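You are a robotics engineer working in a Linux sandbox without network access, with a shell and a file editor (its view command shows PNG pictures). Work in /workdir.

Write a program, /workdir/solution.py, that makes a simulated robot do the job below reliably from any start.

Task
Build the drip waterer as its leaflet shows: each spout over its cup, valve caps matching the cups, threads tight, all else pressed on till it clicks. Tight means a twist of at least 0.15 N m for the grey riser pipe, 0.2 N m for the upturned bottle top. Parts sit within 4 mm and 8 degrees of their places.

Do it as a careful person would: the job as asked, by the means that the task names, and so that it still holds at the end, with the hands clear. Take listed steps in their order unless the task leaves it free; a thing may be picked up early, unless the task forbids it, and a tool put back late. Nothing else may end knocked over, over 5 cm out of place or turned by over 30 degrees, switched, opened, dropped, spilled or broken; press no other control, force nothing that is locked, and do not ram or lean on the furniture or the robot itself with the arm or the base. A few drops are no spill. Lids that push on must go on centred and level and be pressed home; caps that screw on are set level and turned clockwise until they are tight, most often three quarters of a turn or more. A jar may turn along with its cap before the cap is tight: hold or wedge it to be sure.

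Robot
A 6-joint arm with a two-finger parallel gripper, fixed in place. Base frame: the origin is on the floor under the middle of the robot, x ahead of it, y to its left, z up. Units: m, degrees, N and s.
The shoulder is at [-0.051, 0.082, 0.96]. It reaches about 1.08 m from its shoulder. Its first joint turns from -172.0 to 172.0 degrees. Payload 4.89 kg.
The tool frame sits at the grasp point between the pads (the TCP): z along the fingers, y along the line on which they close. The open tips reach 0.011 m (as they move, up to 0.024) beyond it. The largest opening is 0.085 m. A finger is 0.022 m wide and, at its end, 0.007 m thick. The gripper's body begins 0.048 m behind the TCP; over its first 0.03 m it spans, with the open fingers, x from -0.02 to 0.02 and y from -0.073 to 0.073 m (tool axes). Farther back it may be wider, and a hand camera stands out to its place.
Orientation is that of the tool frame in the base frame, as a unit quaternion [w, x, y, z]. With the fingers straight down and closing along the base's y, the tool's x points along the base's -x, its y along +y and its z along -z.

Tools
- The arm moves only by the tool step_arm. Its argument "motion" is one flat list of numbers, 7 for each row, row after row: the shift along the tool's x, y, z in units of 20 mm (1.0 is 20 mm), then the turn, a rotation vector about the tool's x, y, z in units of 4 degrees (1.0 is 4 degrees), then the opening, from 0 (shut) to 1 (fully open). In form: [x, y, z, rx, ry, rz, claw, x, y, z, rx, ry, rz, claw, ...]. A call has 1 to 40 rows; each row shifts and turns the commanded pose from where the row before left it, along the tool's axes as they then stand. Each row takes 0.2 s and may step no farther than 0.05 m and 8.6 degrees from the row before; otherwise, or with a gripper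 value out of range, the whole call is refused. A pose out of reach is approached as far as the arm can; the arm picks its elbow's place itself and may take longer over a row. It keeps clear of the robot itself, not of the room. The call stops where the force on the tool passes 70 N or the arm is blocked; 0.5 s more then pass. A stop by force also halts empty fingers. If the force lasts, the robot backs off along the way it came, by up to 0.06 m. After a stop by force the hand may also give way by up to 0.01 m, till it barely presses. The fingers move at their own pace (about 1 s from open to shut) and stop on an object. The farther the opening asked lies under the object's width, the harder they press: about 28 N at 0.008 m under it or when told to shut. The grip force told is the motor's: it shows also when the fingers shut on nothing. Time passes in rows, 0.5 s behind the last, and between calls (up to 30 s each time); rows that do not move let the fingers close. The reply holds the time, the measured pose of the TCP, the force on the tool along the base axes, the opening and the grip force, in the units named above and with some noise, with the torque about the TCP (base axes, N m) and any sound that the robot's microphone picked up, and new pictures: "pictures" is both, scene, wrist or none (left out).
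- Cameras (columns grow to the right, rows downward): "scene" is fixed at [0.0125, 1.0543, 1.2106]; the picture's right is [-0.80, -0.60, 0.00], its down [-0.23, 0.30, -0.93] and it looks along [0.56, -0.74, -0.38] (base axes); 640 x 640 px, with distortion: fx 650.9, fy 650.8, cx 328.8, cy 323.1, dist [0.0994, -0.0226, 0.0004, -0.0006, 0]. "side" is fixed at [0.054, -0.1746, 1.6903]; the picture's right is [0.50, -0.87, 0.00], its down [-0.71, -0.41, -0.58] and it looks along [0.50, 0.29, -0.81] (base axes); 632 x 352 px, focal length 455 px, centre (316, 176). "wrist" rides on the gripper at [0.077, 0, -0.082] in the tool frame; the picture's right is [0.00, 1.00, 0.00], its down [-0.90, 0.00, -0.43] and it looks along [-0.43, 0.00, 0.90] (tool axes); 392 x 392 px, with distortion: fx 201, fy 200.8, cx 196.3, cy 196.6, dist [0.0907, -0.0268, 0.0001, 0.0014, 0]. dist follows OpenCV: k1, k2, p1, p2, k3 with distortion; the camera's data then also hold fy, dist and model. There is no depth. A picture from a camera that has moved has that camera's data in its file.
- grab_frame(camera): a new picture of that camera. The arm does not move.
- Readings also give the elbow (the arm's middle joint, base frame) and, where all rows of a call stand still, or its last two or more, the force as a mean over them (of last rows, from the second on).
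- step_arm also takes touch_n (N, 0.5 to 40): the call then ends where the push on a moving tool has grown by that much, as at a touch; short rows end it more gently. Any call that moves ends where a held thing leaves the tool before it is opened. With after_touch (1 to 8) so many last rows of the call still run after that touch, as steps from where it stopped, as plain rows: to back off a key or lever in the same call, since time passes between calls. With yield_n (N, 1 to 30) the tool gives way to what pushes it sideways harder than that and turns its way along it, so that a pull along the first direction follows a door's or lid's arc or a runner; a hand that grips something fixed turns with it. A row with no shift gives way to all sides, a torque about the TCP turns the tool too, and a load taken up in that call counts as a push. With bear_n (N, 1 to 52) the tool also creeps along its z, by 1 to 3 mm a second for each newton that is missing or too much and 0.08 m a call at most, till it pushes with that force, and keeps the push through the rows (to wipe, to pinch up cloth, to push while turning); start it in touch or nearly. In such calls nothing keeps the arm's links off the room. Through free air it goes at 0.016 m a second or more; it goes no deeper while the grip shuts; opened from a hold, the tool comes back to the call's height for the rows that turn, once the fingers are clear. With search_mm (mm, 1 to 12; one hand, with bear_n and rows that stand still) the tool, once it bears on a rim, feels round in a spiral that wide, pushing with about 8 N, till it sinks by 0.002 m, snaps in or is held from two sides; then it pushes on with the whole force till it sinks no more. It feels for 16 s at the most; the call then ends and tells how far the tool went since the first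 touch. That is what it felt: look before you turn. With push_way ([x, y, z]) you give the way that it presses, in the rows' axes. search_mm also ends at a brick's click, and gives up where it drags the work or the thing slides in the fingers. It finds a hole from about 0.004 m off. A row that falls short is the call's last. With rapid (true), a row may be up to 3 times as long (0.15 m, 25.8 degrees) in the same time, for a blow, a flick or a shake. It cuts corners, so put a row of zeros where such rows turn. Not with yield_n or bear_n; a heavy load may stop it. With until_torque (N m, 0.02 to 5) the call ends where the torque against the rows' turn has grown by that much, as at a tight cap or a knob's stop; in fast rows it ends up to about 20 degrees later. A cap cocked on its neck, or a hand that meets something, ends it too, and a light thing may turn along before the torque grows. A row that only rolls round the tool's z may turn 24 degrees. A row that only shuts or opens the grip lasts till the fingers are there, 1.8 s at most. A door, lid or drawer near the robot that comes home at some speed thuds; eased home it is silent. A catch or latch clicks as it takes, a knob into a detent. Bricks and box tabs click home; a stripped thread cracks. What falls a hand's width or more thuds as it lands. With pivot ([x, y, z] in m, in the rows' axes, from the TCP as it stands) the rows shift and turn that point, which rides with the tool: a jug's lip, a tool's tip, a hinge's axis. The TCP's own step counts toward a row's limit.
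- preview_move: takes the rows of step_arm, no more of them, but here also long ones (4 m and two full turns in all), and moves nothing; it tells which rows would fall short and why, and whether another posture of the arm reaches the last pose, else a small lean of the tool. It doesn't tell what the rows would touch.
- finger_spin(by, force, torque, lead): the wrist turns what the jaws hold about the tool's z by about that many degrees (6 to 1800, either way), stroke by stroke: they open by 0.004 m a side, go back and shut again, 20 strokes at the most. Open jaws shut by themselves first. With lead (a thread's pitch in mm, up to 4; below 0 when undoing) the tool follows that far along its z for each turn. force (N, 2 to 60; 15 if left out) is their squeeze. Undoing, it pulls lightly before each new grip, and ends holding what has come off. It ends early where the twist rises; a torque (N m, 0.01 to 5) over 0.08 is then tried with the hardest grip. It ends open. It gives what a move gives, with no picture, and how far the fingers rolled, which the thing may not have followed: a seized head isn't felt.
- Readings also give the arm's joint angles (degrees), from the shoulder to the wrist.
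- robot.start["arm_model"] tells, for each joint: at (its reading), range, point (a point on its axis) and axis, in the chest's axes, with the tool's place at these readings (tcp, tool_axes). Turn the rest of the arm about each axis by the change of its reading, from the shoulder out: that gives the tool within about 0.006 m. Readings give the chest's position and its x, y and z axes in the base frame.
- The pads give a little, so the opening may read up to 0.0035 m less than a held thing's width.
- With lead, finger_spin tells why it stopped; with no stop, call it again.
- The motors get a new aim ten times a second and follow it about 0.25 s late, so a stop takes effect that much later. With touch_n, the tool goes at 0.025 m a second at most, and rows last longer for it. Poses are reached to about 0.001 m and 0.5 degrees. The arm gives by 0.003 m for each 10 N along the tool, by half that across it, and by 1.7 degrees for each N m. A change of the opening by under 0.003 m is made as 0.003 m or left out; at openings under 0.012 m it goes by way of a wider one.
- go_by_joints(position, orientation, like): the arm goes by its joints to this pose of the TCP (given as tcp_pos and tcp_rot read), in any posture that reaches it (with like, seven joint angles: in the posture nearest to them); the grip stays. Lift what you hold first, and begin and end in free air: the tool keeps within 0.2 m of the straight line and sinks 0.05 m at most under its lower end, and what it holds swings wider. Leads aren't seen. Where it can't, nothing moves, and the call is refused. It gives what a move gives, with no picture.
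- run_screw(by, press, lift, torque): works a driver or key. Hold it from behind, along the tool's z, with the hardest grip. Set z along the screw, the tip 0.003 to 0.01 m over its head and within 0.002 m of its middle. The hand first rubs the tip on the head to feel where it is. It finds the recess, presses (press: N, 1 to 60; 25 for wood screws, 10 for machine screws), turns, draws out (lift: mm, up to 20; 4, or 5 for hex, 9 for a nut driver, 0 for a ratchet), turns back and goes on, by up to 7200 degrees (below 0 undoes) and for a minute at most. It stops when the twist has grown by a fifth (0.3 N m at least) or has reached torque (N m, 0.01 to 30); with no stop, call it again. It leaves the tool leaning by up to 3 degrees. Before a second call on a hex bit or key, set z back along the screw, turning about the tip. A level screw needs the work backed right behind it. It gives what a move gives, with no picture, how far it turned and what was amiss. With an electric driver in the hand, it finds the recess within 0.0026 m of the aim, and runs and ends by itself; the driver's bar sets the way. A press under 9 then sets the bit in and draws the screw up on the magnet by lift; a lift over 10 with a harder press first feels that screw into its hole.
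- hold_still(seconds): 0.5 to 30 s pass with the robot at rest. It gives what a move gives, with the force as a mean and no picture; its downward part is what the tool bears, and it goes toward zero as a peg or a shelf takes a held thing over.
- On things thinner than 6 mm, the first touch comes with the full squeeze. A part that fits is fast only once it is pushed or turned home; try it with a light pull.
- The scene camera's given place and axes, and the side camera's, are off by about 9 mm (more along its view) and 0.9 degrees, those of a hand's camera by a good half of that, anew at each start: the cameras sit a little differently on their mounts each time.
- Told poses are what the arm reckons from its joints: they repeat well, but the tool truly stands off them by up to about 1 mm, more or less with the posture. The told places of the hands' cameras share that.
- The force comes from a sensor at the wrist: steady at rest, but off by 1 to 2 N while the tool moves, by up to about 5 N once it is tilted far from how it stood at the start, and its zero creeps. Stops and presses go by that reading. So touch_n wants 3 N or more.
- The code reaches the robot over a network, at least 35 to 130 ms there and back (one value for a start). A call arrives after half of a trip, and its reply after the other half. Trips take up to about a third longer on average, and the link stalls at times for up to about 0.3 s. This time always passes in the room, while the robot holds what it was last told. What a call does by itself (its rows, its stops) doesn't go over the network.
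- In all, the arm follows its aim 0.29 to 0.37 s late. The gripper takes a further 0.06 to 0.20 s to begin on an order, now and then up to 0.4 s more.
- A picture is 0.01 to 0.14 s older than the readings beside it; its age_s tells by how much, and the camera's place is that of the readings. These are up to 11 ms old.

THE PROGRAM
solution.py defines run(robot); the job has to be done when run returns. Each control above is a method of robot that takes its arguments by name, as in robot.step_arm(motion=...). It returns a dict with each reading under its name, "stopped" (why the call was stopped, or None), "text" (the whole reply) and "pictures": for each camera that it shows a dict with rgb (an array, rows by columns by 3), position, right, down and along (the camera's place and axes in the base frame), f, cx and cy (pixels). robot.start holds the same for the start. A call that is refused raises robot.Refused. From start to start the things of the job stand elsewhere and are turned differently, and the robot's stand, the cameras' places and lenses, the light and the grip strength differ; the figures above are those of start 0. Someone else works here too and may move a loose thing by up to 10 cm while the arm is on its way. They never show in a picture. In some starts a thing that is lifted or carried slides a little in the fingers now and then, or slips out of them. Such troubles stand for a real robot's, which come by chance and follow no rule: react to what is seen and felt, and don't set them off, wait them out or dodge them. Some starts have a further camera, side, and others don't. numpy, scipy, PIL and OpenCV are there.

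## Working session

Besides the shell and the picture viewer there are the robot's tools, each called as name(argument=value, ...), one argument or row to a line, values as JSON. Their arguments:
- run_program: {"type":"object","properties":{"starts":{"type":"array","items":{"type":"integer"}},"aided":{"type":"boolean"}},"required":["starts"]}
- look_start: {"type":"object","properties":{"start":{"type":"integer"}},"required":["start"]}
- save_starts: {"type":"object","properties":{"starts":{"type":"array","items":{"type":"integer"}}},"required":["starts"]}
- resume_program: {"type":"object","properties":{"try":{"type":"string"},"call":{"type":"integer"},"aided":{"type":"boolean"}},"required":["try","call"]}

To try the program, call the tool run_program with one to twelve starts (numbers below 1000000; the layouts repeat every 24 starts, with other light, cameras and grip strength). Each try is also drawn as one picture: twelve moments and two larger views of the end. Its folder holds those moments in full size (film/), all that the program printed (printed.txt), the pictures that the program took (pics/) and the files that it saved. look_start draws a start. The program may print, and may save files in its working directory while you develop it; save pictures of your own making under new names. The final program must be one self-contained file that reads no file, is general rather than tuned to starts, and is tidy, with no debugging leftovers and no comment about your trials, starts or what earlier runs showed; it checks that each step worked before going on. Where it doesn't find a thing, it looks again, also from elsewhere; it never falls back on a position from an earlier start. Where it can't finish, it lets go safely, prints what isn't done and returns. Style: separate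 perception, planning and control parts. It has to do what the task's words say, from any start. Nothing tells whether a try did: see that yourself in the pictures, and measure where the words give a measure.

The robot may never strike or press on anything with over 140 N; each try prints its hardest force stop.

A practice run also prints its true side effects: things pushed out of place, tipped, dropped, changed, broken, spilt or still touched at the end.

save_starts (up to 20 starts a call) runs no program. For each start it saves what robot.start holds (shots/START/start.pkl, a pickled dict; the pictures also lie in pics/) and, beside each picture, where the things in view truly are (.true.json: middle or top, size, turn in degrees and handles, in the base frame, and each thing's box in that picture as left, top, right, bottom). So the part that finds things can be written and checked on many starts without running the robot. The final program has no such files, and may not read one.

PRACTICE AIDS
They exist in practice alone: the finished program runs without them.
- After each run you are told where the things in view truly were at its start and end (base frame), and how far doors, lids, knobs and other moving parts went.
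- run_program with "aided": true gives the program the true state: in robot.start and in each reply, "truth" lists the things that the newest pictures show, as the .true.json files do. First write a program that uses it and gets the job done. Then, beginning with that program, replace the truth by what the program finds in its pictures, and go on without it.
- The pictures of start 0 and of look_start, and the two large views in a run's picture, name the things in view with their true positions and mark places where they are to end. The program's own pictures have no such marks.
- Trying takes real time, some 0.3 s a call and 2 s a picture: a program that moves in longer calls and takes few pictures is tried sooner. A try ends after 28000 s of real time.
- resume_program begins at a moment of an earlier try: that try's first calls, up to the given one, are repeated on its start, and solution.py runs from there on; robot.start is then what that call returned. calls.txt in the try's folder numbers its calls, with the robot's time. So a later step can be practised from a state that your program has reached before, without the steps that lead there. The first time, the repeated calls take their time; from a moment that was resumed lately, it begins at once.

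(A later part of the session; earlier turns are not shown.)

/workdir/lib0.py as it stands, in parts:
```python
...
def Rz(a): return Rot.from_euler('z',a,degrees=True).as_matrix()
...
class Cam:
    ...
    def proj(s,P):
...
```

View /workdir/v/a.png

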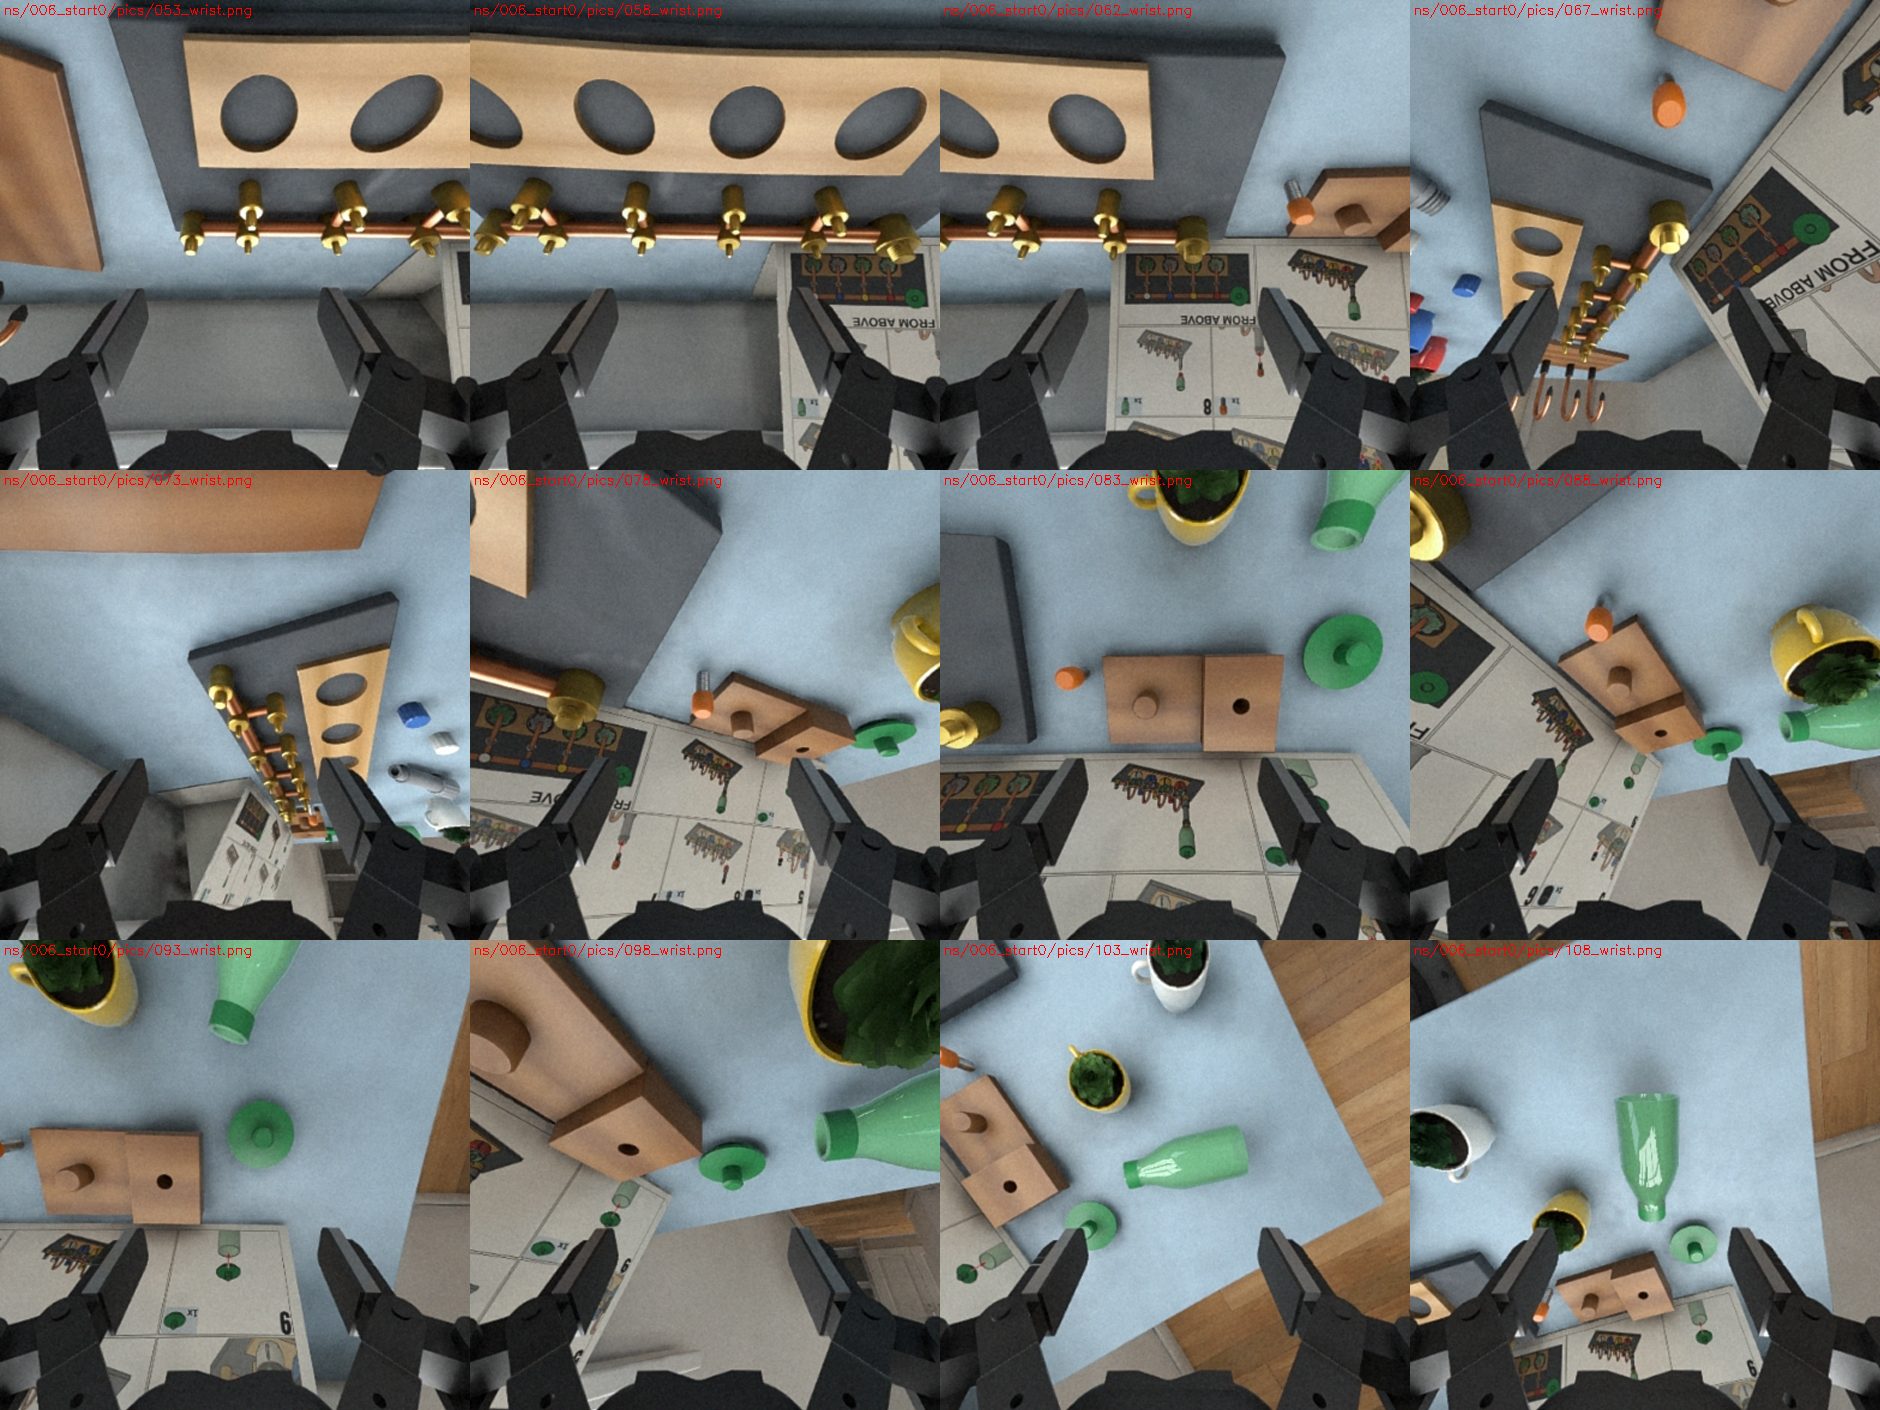

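View /workdir/v/b.png

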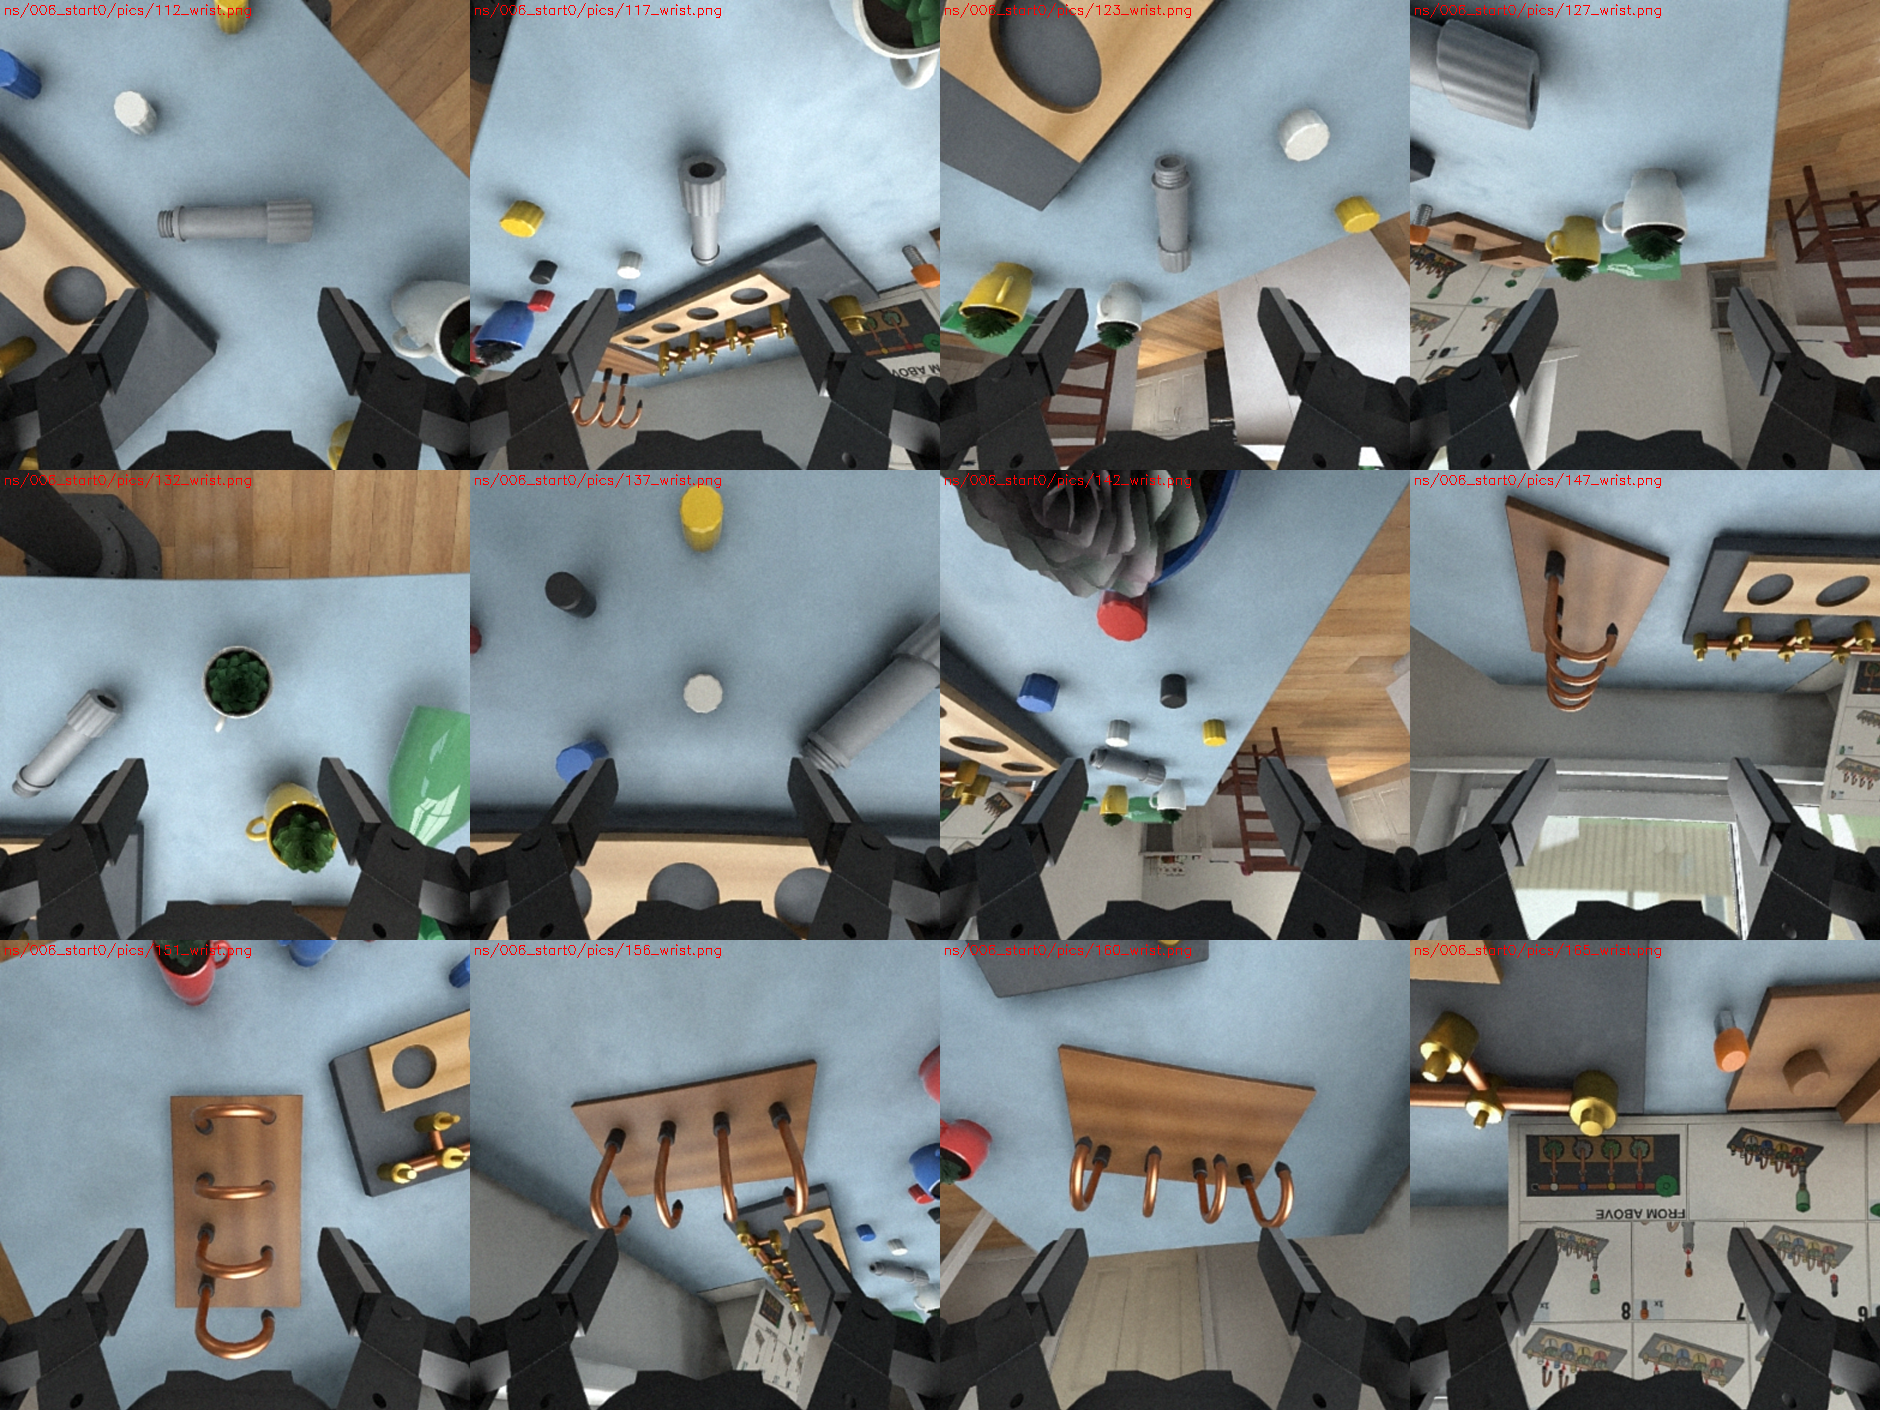

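```bash
mkdir -p /workdir/dev; cd /workdir; cat > dev/ef.py <<'E'
"""offline edge fitting with free shape parameters"""
import sys; sys.path.insert(0,'/workdir')
from lib0 import *
from scipy.ndimage import map_coordinates
np.set_printoptions(precision=4,suppress=True,linewidth=200)
def rv(v): return Rot.from_rotvec(v).as_matrix()
def load(f):
    out=[]
    for tag,d,p,t in pickle.load(open(f,'rb')):
        c=Cam(p); c.tag=tag; c.d0=d; c.C0=c.C.copy(); c.R0=c.R.copy(); c.truth=t
        c.img=cv2.GaussianBlur(c.rgb.astype(np.float32),(0,0),0.6)
        m=np.ones(c.rgb.shape[:2],np.uint8)
        cv2.fillPoly(m,[np.array([[0,290],[85,230],[135,230],[130,330],[110,350],[285,350],[258,330],[255,230],[305,230],[392,290],[392,392],[0,392]])],0)
        m[:3]=0;m[-3:]=0;m[:,:3]=0;m[:,-3:]=0
        c.mask=m; out.append(c)
    return out
def setcal(cams,x):
    for c in cams:
        c.C=c.C0+c.R0@x[:3]; c.R=c.R0@rv(x[3:6])
def circle(c,r,n=40,a0=0,a1=2*np.pi):
    a=np.linspace(a0,a1,n,endpoint=False)
    return np.c_[c[0]+r*np.cos(a),c[1]+r*np.sin(a),np.full(n,c[2])],np.c_[-np.sin(a),np.cos(a),0*a]
def line(p,q,n=20):
    t=np.linspace(0.06,0.94,n)[:,None]; p=np.array(p,float);q=np.array(q,float)
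    return p+t*(q-p),np.tile((q-p)/np.linalg.norm(q-p),(n,1))
def rect(x0,x1,y0,y1,z,n=20):
    c=[(x0,y0,z),(x1,y0,z),(x1,y1,z),(x0,y1,z)]
    return [line(c[i],c[(i+1)%4],n) for i in range(4)]
def cat(L): return np.concatenate([l[0] for l in L]),np.concatenate([l[1] for l in L])
def edges(c,P,T,rng,minmag=4):
    uv=c.proj(P); t=c.proj(P+T*1e-4)-uv; t/=np.linalg.norm(t,axis=1,keepdims=True)+1e-12
    n=np.c_[t[:,1],-t[:,0]]
    s=np.arange(-rng-1,rng+1.01,0.25)
    q=(uv[:,None]+n[:,None]*s[None,:,None]).astype(np.float32)
    prof=sum(cv2.remap(c.img,(q[...,0]+k*t[:,None,0]).astype(np.float32),(q[...,1]+k*t[:,None,1]).astype(np.float32),cv2.INTER_CUBIC,borderMode=cv2.BORDER_REPLICATE) for k in(-1,0,1))/3
    g=np.linalg.norm(prof[:,4:]-prof[:,:-4],axis=2); s=s[2:-2]
    pk=np.zeros_like(g); pk[:,1:-1]=g[:,1:-1]*((g[:,1:-1]>=g[:,2:])&(g[:,1:-1]>=g[:,:-2]))
    i=np.argmax(pk*np.exp(-0.5*(s/(0.7*rng))**2),1); i=np.clip(i,1,len(s)-2); r=np.arange(len(P))
    a,b,d=g[r,i-1],g[r,i],g[r,i+1]; off=s[i]+0.25*np.clip(0.5*(a-d)/(a-2*b+d-1e-9),-1,1)
    ui=np.clip(np.round(uv).astype(int),0,np.array(c.mask.shape[::-1])-1)
    ok=(c.mask[ui[:,1],ui[:,0]]>0)&(pk[r,i]>minmag)
    return uv+n*off[:,None],n,ok*np.minimum(b/15,1),off
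def fit(cams,model,x0,free,rngs=(8,5,3,2,2,1.5),verbose=True,prior=None):
    """model(x,cam)->P,T,vis ; x dict ; keys c0..c5 are the calibration"""
    x=dict(x0)
    def cal(x):
        if 'c0' in x: setcal(cams,np.array([x[f'c{i}'] for i in range(6)]))
    for rng in rngs:
        cal(x); obs=[]
        for c in cams:
            P,T,vis=model(x,c); e,n,w,off=edges(c,P,T,rng); obs.append((e,n,w*vis))
        def res(x):
            cal(x); return np.concatenate([((c.proj(model(x,c)[0])-e)*n).sum(1) for c,(e,n,w) in zip(cams,obs)])
        w0=np.concatenate([o[2] for o in obs]); r=res(x)
        J=np.stack([(res({**x,k:x[k]+1e-5})-r)/1e-5 for k in free],1); J[w0==0]=0; r[w0==0]=0
        bad=np.abs(J).max(1)>1e5; J[bad]=0; w0[bad]=0
        d=np.zeros(len(free))
        for it in range(8):
            w=w0/(1+((r+J@d)/(0.2*rng if it>2 else rng))**2)
            H=J.T@(J*w[:,None])+np.eye(len(free))*1e3
            d=-np.linalg.solve(H,J.T@(w*r))
        for k,v in zip(free,d): x[k]+=v
    cal(x); r=res(x); ok=w0>0
    if verbose: print('n',ok.sum(),'mad px',np.median(abs(r[ok])),{k:round(float(x[k]),5) for k in free})
    return x
def draw(c,P,vis=None,scale=3,crop=None):
    im=cv2.resize(c.rgb[...,::-1],None,fx=scale,fy=scale,interpolation=cv2.INTER_CUBIC)
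    uv=c.proj(P); 
    if vis is not None: uv=uv[vis>0]
    for u in (uv+0.5)*scale-0.5:
        if abs(u).max()<5000: cv2.circle(im,(int(round(u[0])),int(round(u[1]))),1,(255,0,255),-1)
    if crop:
        m=((np.median(uv,0)+.5)*scale).astype(int); im=cv2.copyMakeBorder(im,crop,crop,crop,crop,0); m=np.clip(m,0,392*scale); im=im[m[1]:m[1]+2*crop,m[0]:m[0]+2*crop]
    return im
def tile(ims,cols,f='v/a.png'):
    h=max(i.shape[0] for i in ims); w=max(i.shape[1] for i in ims)
    M=np.zeros(((len(ims)+cols-1)//cols*h,cols*w,3),np.uint8)
    for k,i in enumerate(ims): M[k//cols*h:k//cols*h+i.shape[0],k%cols*w:k%cols*w+i.shape[1]]=i
    cv2.imwrite('/workdir/'+f,M)
def plane(c,o,u,v,u0,u1,v0,v1,res=0.00025,grid=0.01):
    """picture resampled on a plane, with ticks"""
    us=np.arange(u0,u1,res); vs=np.arange(v1,v0,-res); V,U=np.meshgrid(vs,us,indexing='ij')
    uv=c.proj(np.array(o)+U[...,None]*np.array(u)+V[...,None]*np.array(v)).astype(np.float32)
    im=cv2.remap(c.rgb[...,::-1].copy(),uv[...,0],uv[...,1],cv2.INTER_CUBIC)
    for a in np.arange(np.ceil(u0/grid),u1/grid)*grid:
        for b in np.arange(np.ceil(v0/grid),v1/grid)*grid:
            cv2.circle(im,(int(round((a-u0)/res)),int(round((v1-b)/res))),1,(255,0,255),-1)
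    for a in np.arange(np.ceil(u0/grid/2),u1/grid/2)*grid*2: cv2.putText(im,f'{a*1000:.0f}',(int((a-u0)/res)-8,12),0,0.4,(0,0,255),1)
    for b in np.arange(np.ceil(v0/grid/2),v1/grid/2)*grid*2: cv2.putText(im,f'{b*1000:.0f}',(0,int((v1-b)/res)+4),0,0.4,(0,0,255),1)
    return im
E
cat > dev/b1.py <<'E'
from ef import *
cams=load('/workdir/runs/006_start0/log.pkl')
R=Rz(-92)
tile([plane(cams[4],[0.62,0.204,0.74],R[:,0],R[:,1],-0.22,0.22,-0.1,0.1,0.0003)],1)
E
cd dev; python3 b1.py
```

```text
(no output)
```

View /workdir/v/a.png

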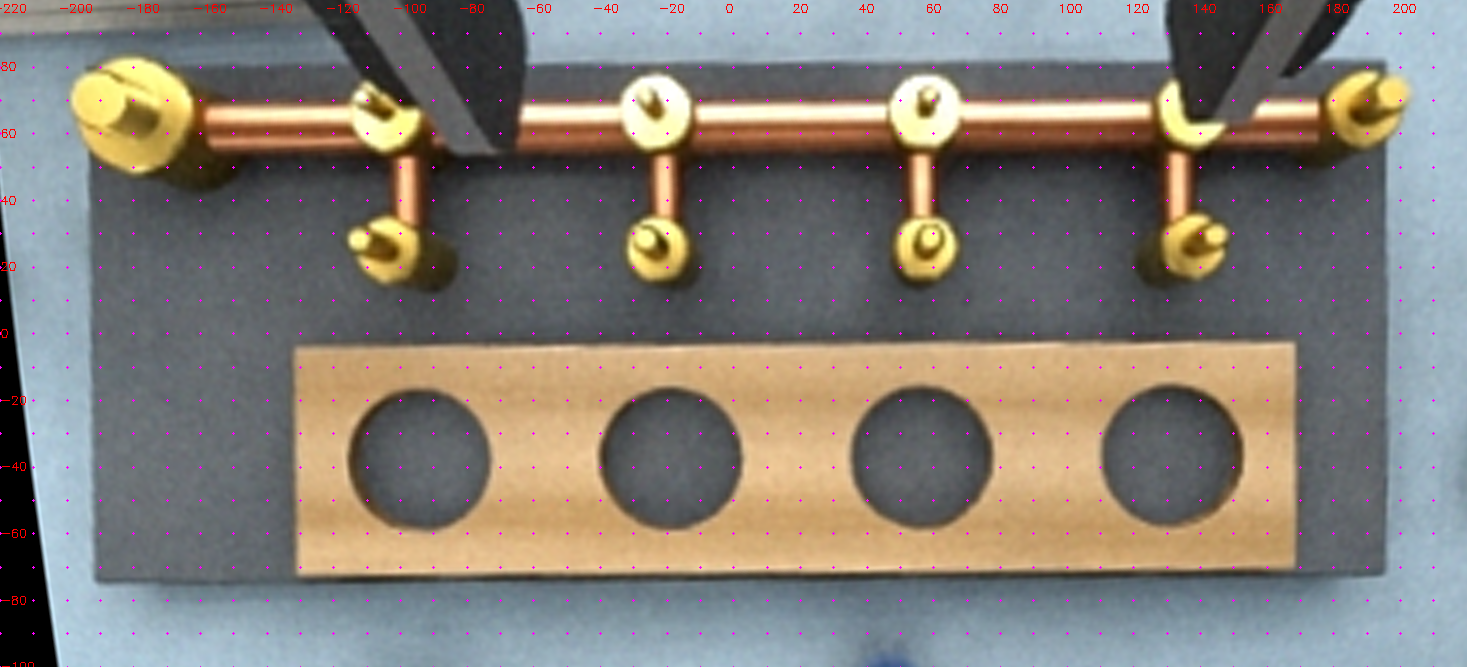

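```bash
cd /workdir/dev; cat > b2.py <<'E'
from ef import *
allc=load('/workdir/runs/006_start0/log.pkl')
cams=allc[:13]
def model(x,c):
    L=[circle((x['h0']+i*x['pitch'],x['hy'],x['zt']),x['hr'],48) for i in range(4)]
    L+=rect(x['tx0'],x['tx1'],x['ty0'],x['ty1'],x['zt'],30)
    n1=sum(len(l[0]) for l in L)
    L+=rect(-x['sx'],x['sx'],-x['sy'],x['sy'],x['zs'],30)
    P,T=cat(L); R=Rz(np.degrees(x['yaw']))
    e=R.T@(c.C0-[x['x'],x['y'],0.72])
    # keep only the edges that hide what lies behind them
    N=np.c_[T[:,1],-T[:,0],0*T[:,0]]; N[:192]*=-1
    vis=(((e-P)*N).sum(1)<0)*1.0
    vis[n1+60:n1+90]=0
    return P@R.T+[x['x'],x['y'],0.72],T@R.T,vis
x=dict(x=0.62,y=0.204,yaw=np.radians(-91.8),h0=-0.096,pitch=0.076,hy=-0.04,zt=0.02,hr=0.0215,tx0=-0.134,tx1=0.17,ty0=-0.076,ty1=-0.006,sx=0.2,sy=0.08,zs=0.014,**{f'c{i}':0. for i in range(6)})
C=[f'c{i}' for i in range(6)]
x=fit(cams[:10],model,x,['x','y','yaw']+C,rngs=(10,8,6,4,3))
x=fit(cams,model,x,list(x),rngs=(4,3,3,2,2,1.5,1.5))
x=fit(cams,model,x,[k for k in x if k not in('sx','sy')]+[],rngs=(1.5,))
print(np.degrees(x['yaw']))
pickle.dump(x,open('x0.pkl','wb'))
for c in cams:
    y=fit([c],model,x,['x','y','yaw','zt'],rngs=(2,1.5,1.5),verbose=False); print([round((y[k]-x[k])*1000,2) for k in ('x','y','yaw','zt')])
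E
python3 b2.py
```

```text
n 2356 mad px 0.5632068629538651 {'x': 0.61867, 'y': 0.20435, 'yaw': -1.60849, 'c0': 0.00351, 'c1': -0.005, 'c2': -0.00369, 'c3': 0.00335, 'c4': -0.00724, 'c5': 0.00606}
n 2662 mad px 0.10857454479471261 {'x': 0.61943, 'y': 0.20405, 'yaw': -1.60561, 'h0': -0.09491, 'pitch': 0.0749, 'hy': -0.04083, 'zt': 0.02587, 'hr': 0.0214, 'tx0': -0.13175, 'tx1': 0.16671, 'ty0': -0.07482, 'ty1': -0.00686, 'sx': 0.19977, 'sy': 0.07661, 'zs': 0.01673, 'c0': 0.00251, 'c1': -0.0012, 'c2': -0.00463, 'c3': 0.00929, 'c4': -0.00364, 'c5': 0.00482}
n 2662 mad px 0.10731602907454686 {'x': 0.61943, 'y': 0.20405, 'yaw': -1.6056, 'h0': -0.09491, 'pitch': 0.0749, 'hy': -0.04083, 'zt': 0.02587, 'hr': 0.0214, 'tx0': -0.13175, 'tx1': 0.16671, 'ty0': -0.07482, 'ty1': -0.00686, 'zs': 0.01673, 'c0': 0.00251, 'c1': -0.0012, 'c2': -0.00463, 'c3': 0.00928, 'c4': -0.00363, 'c5': 0.00481}
-91.99397252999312
[np.float64(-0.18), np.float64(0.01), np.float64(0.34), np.float64(0.08)]
[np.float64(0.1), np.float64(-0.14), np.float64(-0.02), np.float64(0.05)]
[np.float64(0.03), np.float64(0.05), np.float64(-0.14), np.float64(0.06)]
[np.float64(0.31), np.float64(-0.12), np.float64(-0.22), np.float64(-0.09)]
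[np.float64(0.02), np.float64(0.17), np.float64(0.63), np.float64(-0.0)]
[np.float64(-0.2), np.float64(0.04), np.float64(0.14), np.float64(-0.24)]
[np.float64(0.0), np.float64(0.1), np.float64(-0.29), np.float64(-0.03)]
[np.float64(-0.16), np.float64(-0.25), np.float64(-0.24), np.float64(-0.04)]
[np.float64(0.22), np.float64(-0.06), np.float64(0.12), np.float64(0.16)]
[np.float64(-0.11), np.float64(0.04), np.float64(0.11), np.float64(0.08)]
[np.float64(0.17), np.float64(-0.01), np.float64(-1.11), np.float64(-0.09)]
[np.float64(-0.06), np.float64(0.02), np.float64(-0.44), np.float64(-0.03)]
[np.float64(0.63), np.float64(0.07), np.float64(-1.24), np.float64(-0.16)]
```

```bash
cd /workdir/dev; cat > b3.py <<'E'
from ef import *
cams=load('/workdir/runs/006_start0/log.pkl')+load('/workdir/runs/006_start0/log.pkl')[:0]
x=pickle.load(open('x0.pkl','rb')); setcal(cams,np.array([x[f'c{i}'] for i in range(6)]))
R=Rz(np.degrees(x['yaw'])); o=np.array([x['x'],x['y'],0.72]); Z=[0,0,1]
def side(c,p,w,h0,h1,res=0.00018):
    d=c.C-p; u=np.cross(Z,d); u/=np.linalg.norm(u)
    return plane(c,p,u,Z,-w,w,h0,h1,res,0.005)
ims=[side(cams[11],o+R@[-0.02,0.02,0],0.025,0,0.075),side(cams[11],o+R@[-0.02,0.056,0],0.025,0,0.075),side(cams[12],o+R@[-0.165,0.056,0],0.025,0,0.075),side(cams[10],o+R@[0.175,0.056,0],0.025,0,0.075),
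 side(cams[15],np.array([0.645,0.45,0.72]),0.025,-0.01,0.065),side(cams[28],np.array([0.5,0.162,0.72]),0.025,-0.01,0.065)]
a=np.hstack(ims)
b=[side(cams[25],np.array([0.418,0.495,0.72]),0.05,-0.015,0.085,0.00022),plane(cams[22],[0.465,0.345,0.735],Rz(-44)[:,0],Rz(-44)[:,1],-0.07,0.07,-0.05,0.05,0.00022,0.005),plane(cams[29],[0.562,-0.119,0.72],Rz(160)[:,1],Z,-0.06,0.06,0,0.135,0.000297,0.005)]
h=min(i.shape[0] for i in b); b=np.hstack([i[:h] for i in b])
tile([a,b],1)
E
python3 b3.py
```

```text
(no output)
```

View /workdir/v/a.png

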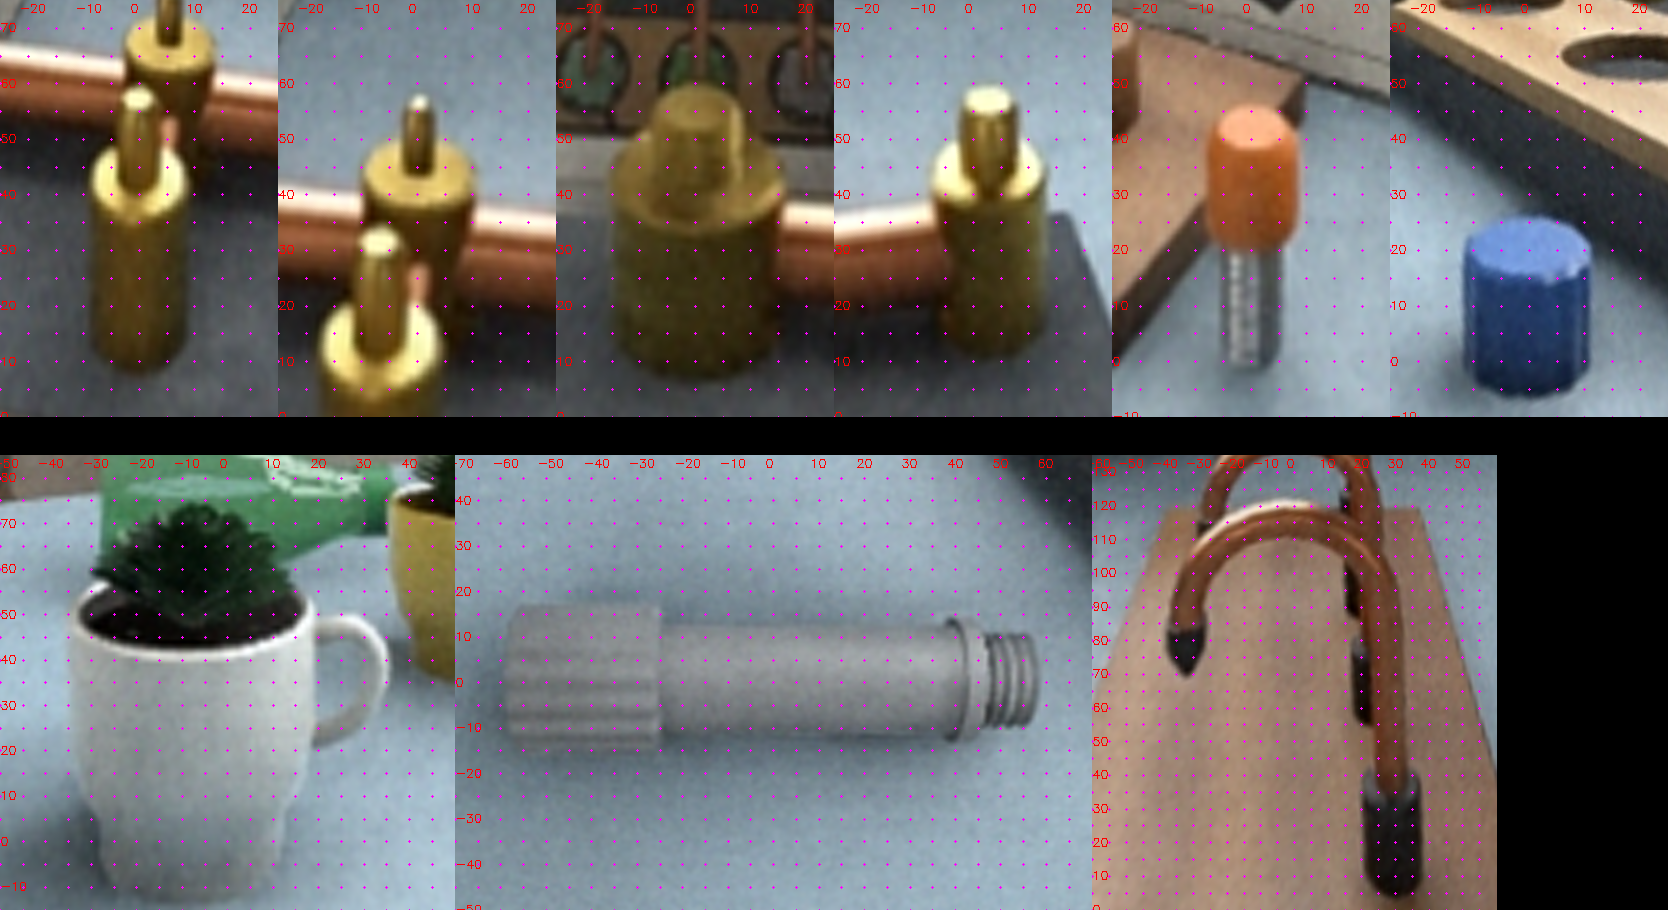

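```bash
cd /workdir/dev; cat >> ef.py <<'E'
def inside(prof,r,z):
    p=np.array(prof); q=np.roll(p,-1,0); ins=np.zeros(r.shape,bool)
    for (r0,z0),(r1,z1) in zip(p,q):
        if z0!=z1: ins^=((z0>z)!=(z1>z))&(r<r0+(z-z0)*(r1-r0)/(z1-z0))
    return ins
def sor(prof,eye,ns=8,nc=32,crease=25,skip=()):
    p=np.array(prof,float); d=np.diff(p,axis=0); L=np.linalg.norm(d,axis=1); N=np.c_[d[:,1],-d[:,0]]/L[:,None]
    rho=np.hypot(eye[0],eye[1]); ph=np.arctan2(eye[1],eye[0]); Ps=[];Ts=[];V=[]
    for i in range(len(d)):
        t=(np.arange(ns)+0.5)/ns; r=p[i,0]+t*d[i,0]; z=p[i,1]+t*d[i,1]
        cs=(r-N[i,1]*(eye[2]-z)/(N[i,0] if abs(N[i,0])>1e-3 else 1e-3))/rho
        for sg in(1,-1):
            a=ph+sg*np.arccos(np.clip(cs,-1,1))
            Ps.append(np.c_[r*np.cos(a),r*np.sin(a),z]); Ts.append(np.c_[d[i,0]*np.cos(a),d[i,0]*np.sin(a),d[i,1]+0*a]/L[i]); V.append((abs(cs)<0.98)*(N[i,0]>0.05)*min(1,L[i]/0.008))
    for i in range(1,len(p)-1):
        P,T=circle((0,0,p[i,1]),p[i,0],nc); a=np.linspace(0,2*np.pi,nc,endpoint=False)
        f=[n[0]*(rho*np.cos(a-ph)-p[i,0])+n[1]*(eye[2]-p[i,1])>0 for n in N[i-1:i+1]]
        sharp=N[i-1]@N[i]<np.cos(np.radians(crease)); convex=np.cross(np.r_[d[i-1],0],np.r_[d[i],0])[2]>0
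        v=(f[0]!=f[1])*convex*1.0+(f[0]&f[1])*sharp*convex*0.5
        Ps.append(P);Ts.append(T);V.append(v*(i not in skip))
    P=np.concatenate(Ps);T=np.concatenate(Ts);V=np.concatenate(V).astype(float)
    e=eye-P; e/=np.linalg.norm(e,axis=1,keepdims=True)
    Q=P[:,None]+e[:,None]*np.geomspace(0.002,0.15,24)[None,:,None]
    V*=~inside(p,np.hypot(Q[...,0],Q[...,1])+0.0004,Q[...,2]).any(1)
    return P,T,V
def posed(prof,R,t,c,**k):
    P,T,V=sor(prof,R.T@(c.C-t),**k); return P@R.T+t,T@R.T,V
def cat3(L): return tuple(np.concatenate([l[i] for l in L]) for i in range(3))
def allcams():
    cams=load('/workdir/runs/006_start0/log.pkl')
    x=pickle.load(open('/workdir/dev/x0.pkl','rb')); setcal(cams,np.array([x[f'c{i}'] for i in range(6)]))
    return cams,x
E
cat > b4.py <<'E'
from ef import *
cams,xb=allcams()
R=Rz(np.degrees(xb['yaw'])); o=np.array([xb['x'],xb['y'],0.72])
ims=[]
def post(x,c,offs):
    prof=[(0,0.016),(x['r1'],0.016),(x['r1'],x['z1']),(x['r2'],x['z1']),(x['r2'],x['z2']),(0,x['z2'])]
    return cat3([posed(prof,R,o+R@[x['u']+k,x['v'],0],c,skip=(1,),nc=20,ns=5) for k in offs])
for name,x,offs,cs in [('barb',dict(u=-0.095,v=0.019,r1=0.009,z1=0.042,r2=0.0035,z2=0.058),np.arange(4)*0.075,range(15)),
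  ('valve',dict(u=-0.095,v=0.054,r1=0.010,z1=0.044,r2=0.0028,z2=0.057),np.arange(4)*0.075,range(15)),
  ('stud',dict(u=-0.165,v=0.054,r1=0.016,z1=0.042,r2=0.008,z2=0.056),[0],list(range(14))+[15]),
  ('drain',dict(u=0.177,v=0.054,r1=0.010,z1=0.043,r2=0.005,z2=0.057),[0],range(15))]:
    cc=[cams[i] for i in cs]; m=lambda x,c:post(x,c,offs)
    x=fit(cc,m,x,['u','v'],rngs=(4,3,2),verbose=False)
    print(name); x=fit(cc,m,x,list(x),rngs=(3,2,1.5,1.5,1.2))
    for i in (4,13 if name=='stud' else 14 if name=='drain' else 11):
        P,T,V=post(x,cams[i],offs[1:2] if len(offs)>1 else offs); ims.append(draw(cams[i],P,V,5,130))
# slate
def model(x,c):
    P,T=cat(rect(x['sx0'],x['sx1'],x['sy0'],x['sy1'],x['zs'],30))
    e=R.T@(c.C-o); N=np.c_[T[:,1],-T[:,0],0*T[:,0]]
    vis=(((e-P)*N).sum(1)<-0.005)*1.0
    P2=P.copy(); P2[:,2]=x['z0']
    return np.r_[P,P2]@R.T+o,np.r_[T,T]@R.T,np.r_[vis,(((e-P)*N).sum(1)>0.03)*0.3]
fit(cams[:15],model,dict(sx0=-0.2,sx1=0.2,sy0=-0.077,sy1=0.08,zs=0.016,z0=0),['sx0','sx1','sy0','sy1','zs','z0'],rngs=(4,3,2,1.5,1.5))
tile(ims,4)
E
python3 b4.py
```

```text
barb
n 3085 mad px 0.338210248551862 {'u': -0.09505, 'v': 0.019, 'r1': 0.00833, 'z1': 0.04388, 'r2': 0.0024, 'z2': 0.05807}
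valve
n 2825 mad px 0.32540387425317746 {'u': -0.09505, 'v': 0.05691, 'r1': 0.00972, 'z1': 0.04377, 'r2': 0.00287, 'z2': 0.05416}
stud
n 534 mad px 0.38081157063162824 {'u': -0.16469, 'v': 0.05718, 'r1': 0.0156, 'z1': 0.04296, 'r2': 0.00727, 'z2': 0.05497}
drain
n 513 mad px 0.3620351303168101 {'u': 0.17775, 'v': 0.05673, 'r1': 0.00988, 'z1': 0.04319, 'r2': 0.00544, 'z2': 0.05398}
n 1242 mad px 0.18971446753004492 {'sx0': -0.1996, 'sx1': 0.19968, 'sy0': -0.0789, 'sy1': 0.0806, 'zs': 0.01693, 'z0': 0.0032}
```

View /workdir/v/a.png

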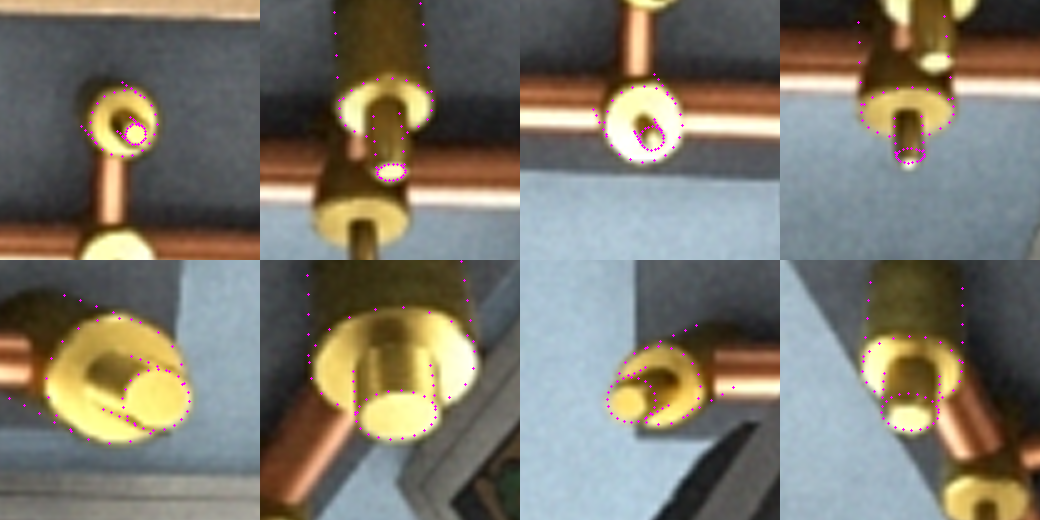

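```bash
cd /workdir/dev; cat > b5.py <<'E'
from ef import *
cams,xb=allcams()
Z=np.array([0,0,1.]); ims=[]
def side(c,p,w,h0,h1,res=0.00018):
    d=c.C-p; u=np.cross(Z,d); u/=np.linalg.norm(u)
    return plane(c,p,u,Z,-w,w,h0,h1,res,0.005)
def tri(obs):
    A=np.zeros((3,3));b=np.zeros(3)
    for i,uv in obs:
        d=cams[i].ray(uv)[0]; M=np.eye(3)-np.outer(d,d); A+=M; b+=M@cams[i].C
    return np.linalg.solve(A,b)
# montage coords /1.2
def m(i,x,y):
    k=(i-10)%12; return (i,((x-k%4*470)/1.2,(y-k//4*470)/1.2))
lid=tri([m(16,1358,655),m(18,262,1138),m(19,732,1186),m(21,1694,1249)]);print('lid top',lid)
hole=tri([m(16,1241,706),m(18,164,1181),m(19,628,1149),m(17,1661,733)]);print('hole',hole)
peg=tri([m(16,1145,706),m(18,70,1178),m(17,1620,688)]);print('peg',peg)
neck=tri([m(19,822,1135),m(16,1337,540),m(20,1126,1175)]);print('neck',neck)
op=tri([m(20,1243,1148),m(21,1647,1098)]);print('open',op)
ax=(op-neck); ax[2]=0; ax/=np.linalg.norm(ax)
tile([plane(cams[20],neck,ax,np.cross(Z,ax),-0.01,0.15,-0.04,0.04,0.0002,0.005),side(cams[19],np.r_[lid[:2],0.72],0.04,-0.02,0.045,0.0002),
 plane(cams[16],np.r_[hole[:2],0.73],[0,1,0],[-1,0,0],-0.13,0.05,-0.05,0.05,0.00025,0.005),plane(cams[30],[0.647,-0.15,0.731],Rz(160)[:,0],Rz(160)[:,1],-0.14,0.14,-0.08,0.08,0.0004,0.01)],2)
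E
python3 b5.py
```

```text
lid top [0.6314 0.6691 0.7466]
hole [0.6706 0.5852 0.7499]
peg [0.67   0.5077 0.7488]
neck [0.558  0.6385 0.749 ]
open [0.4384 0.676  0.7651]
```

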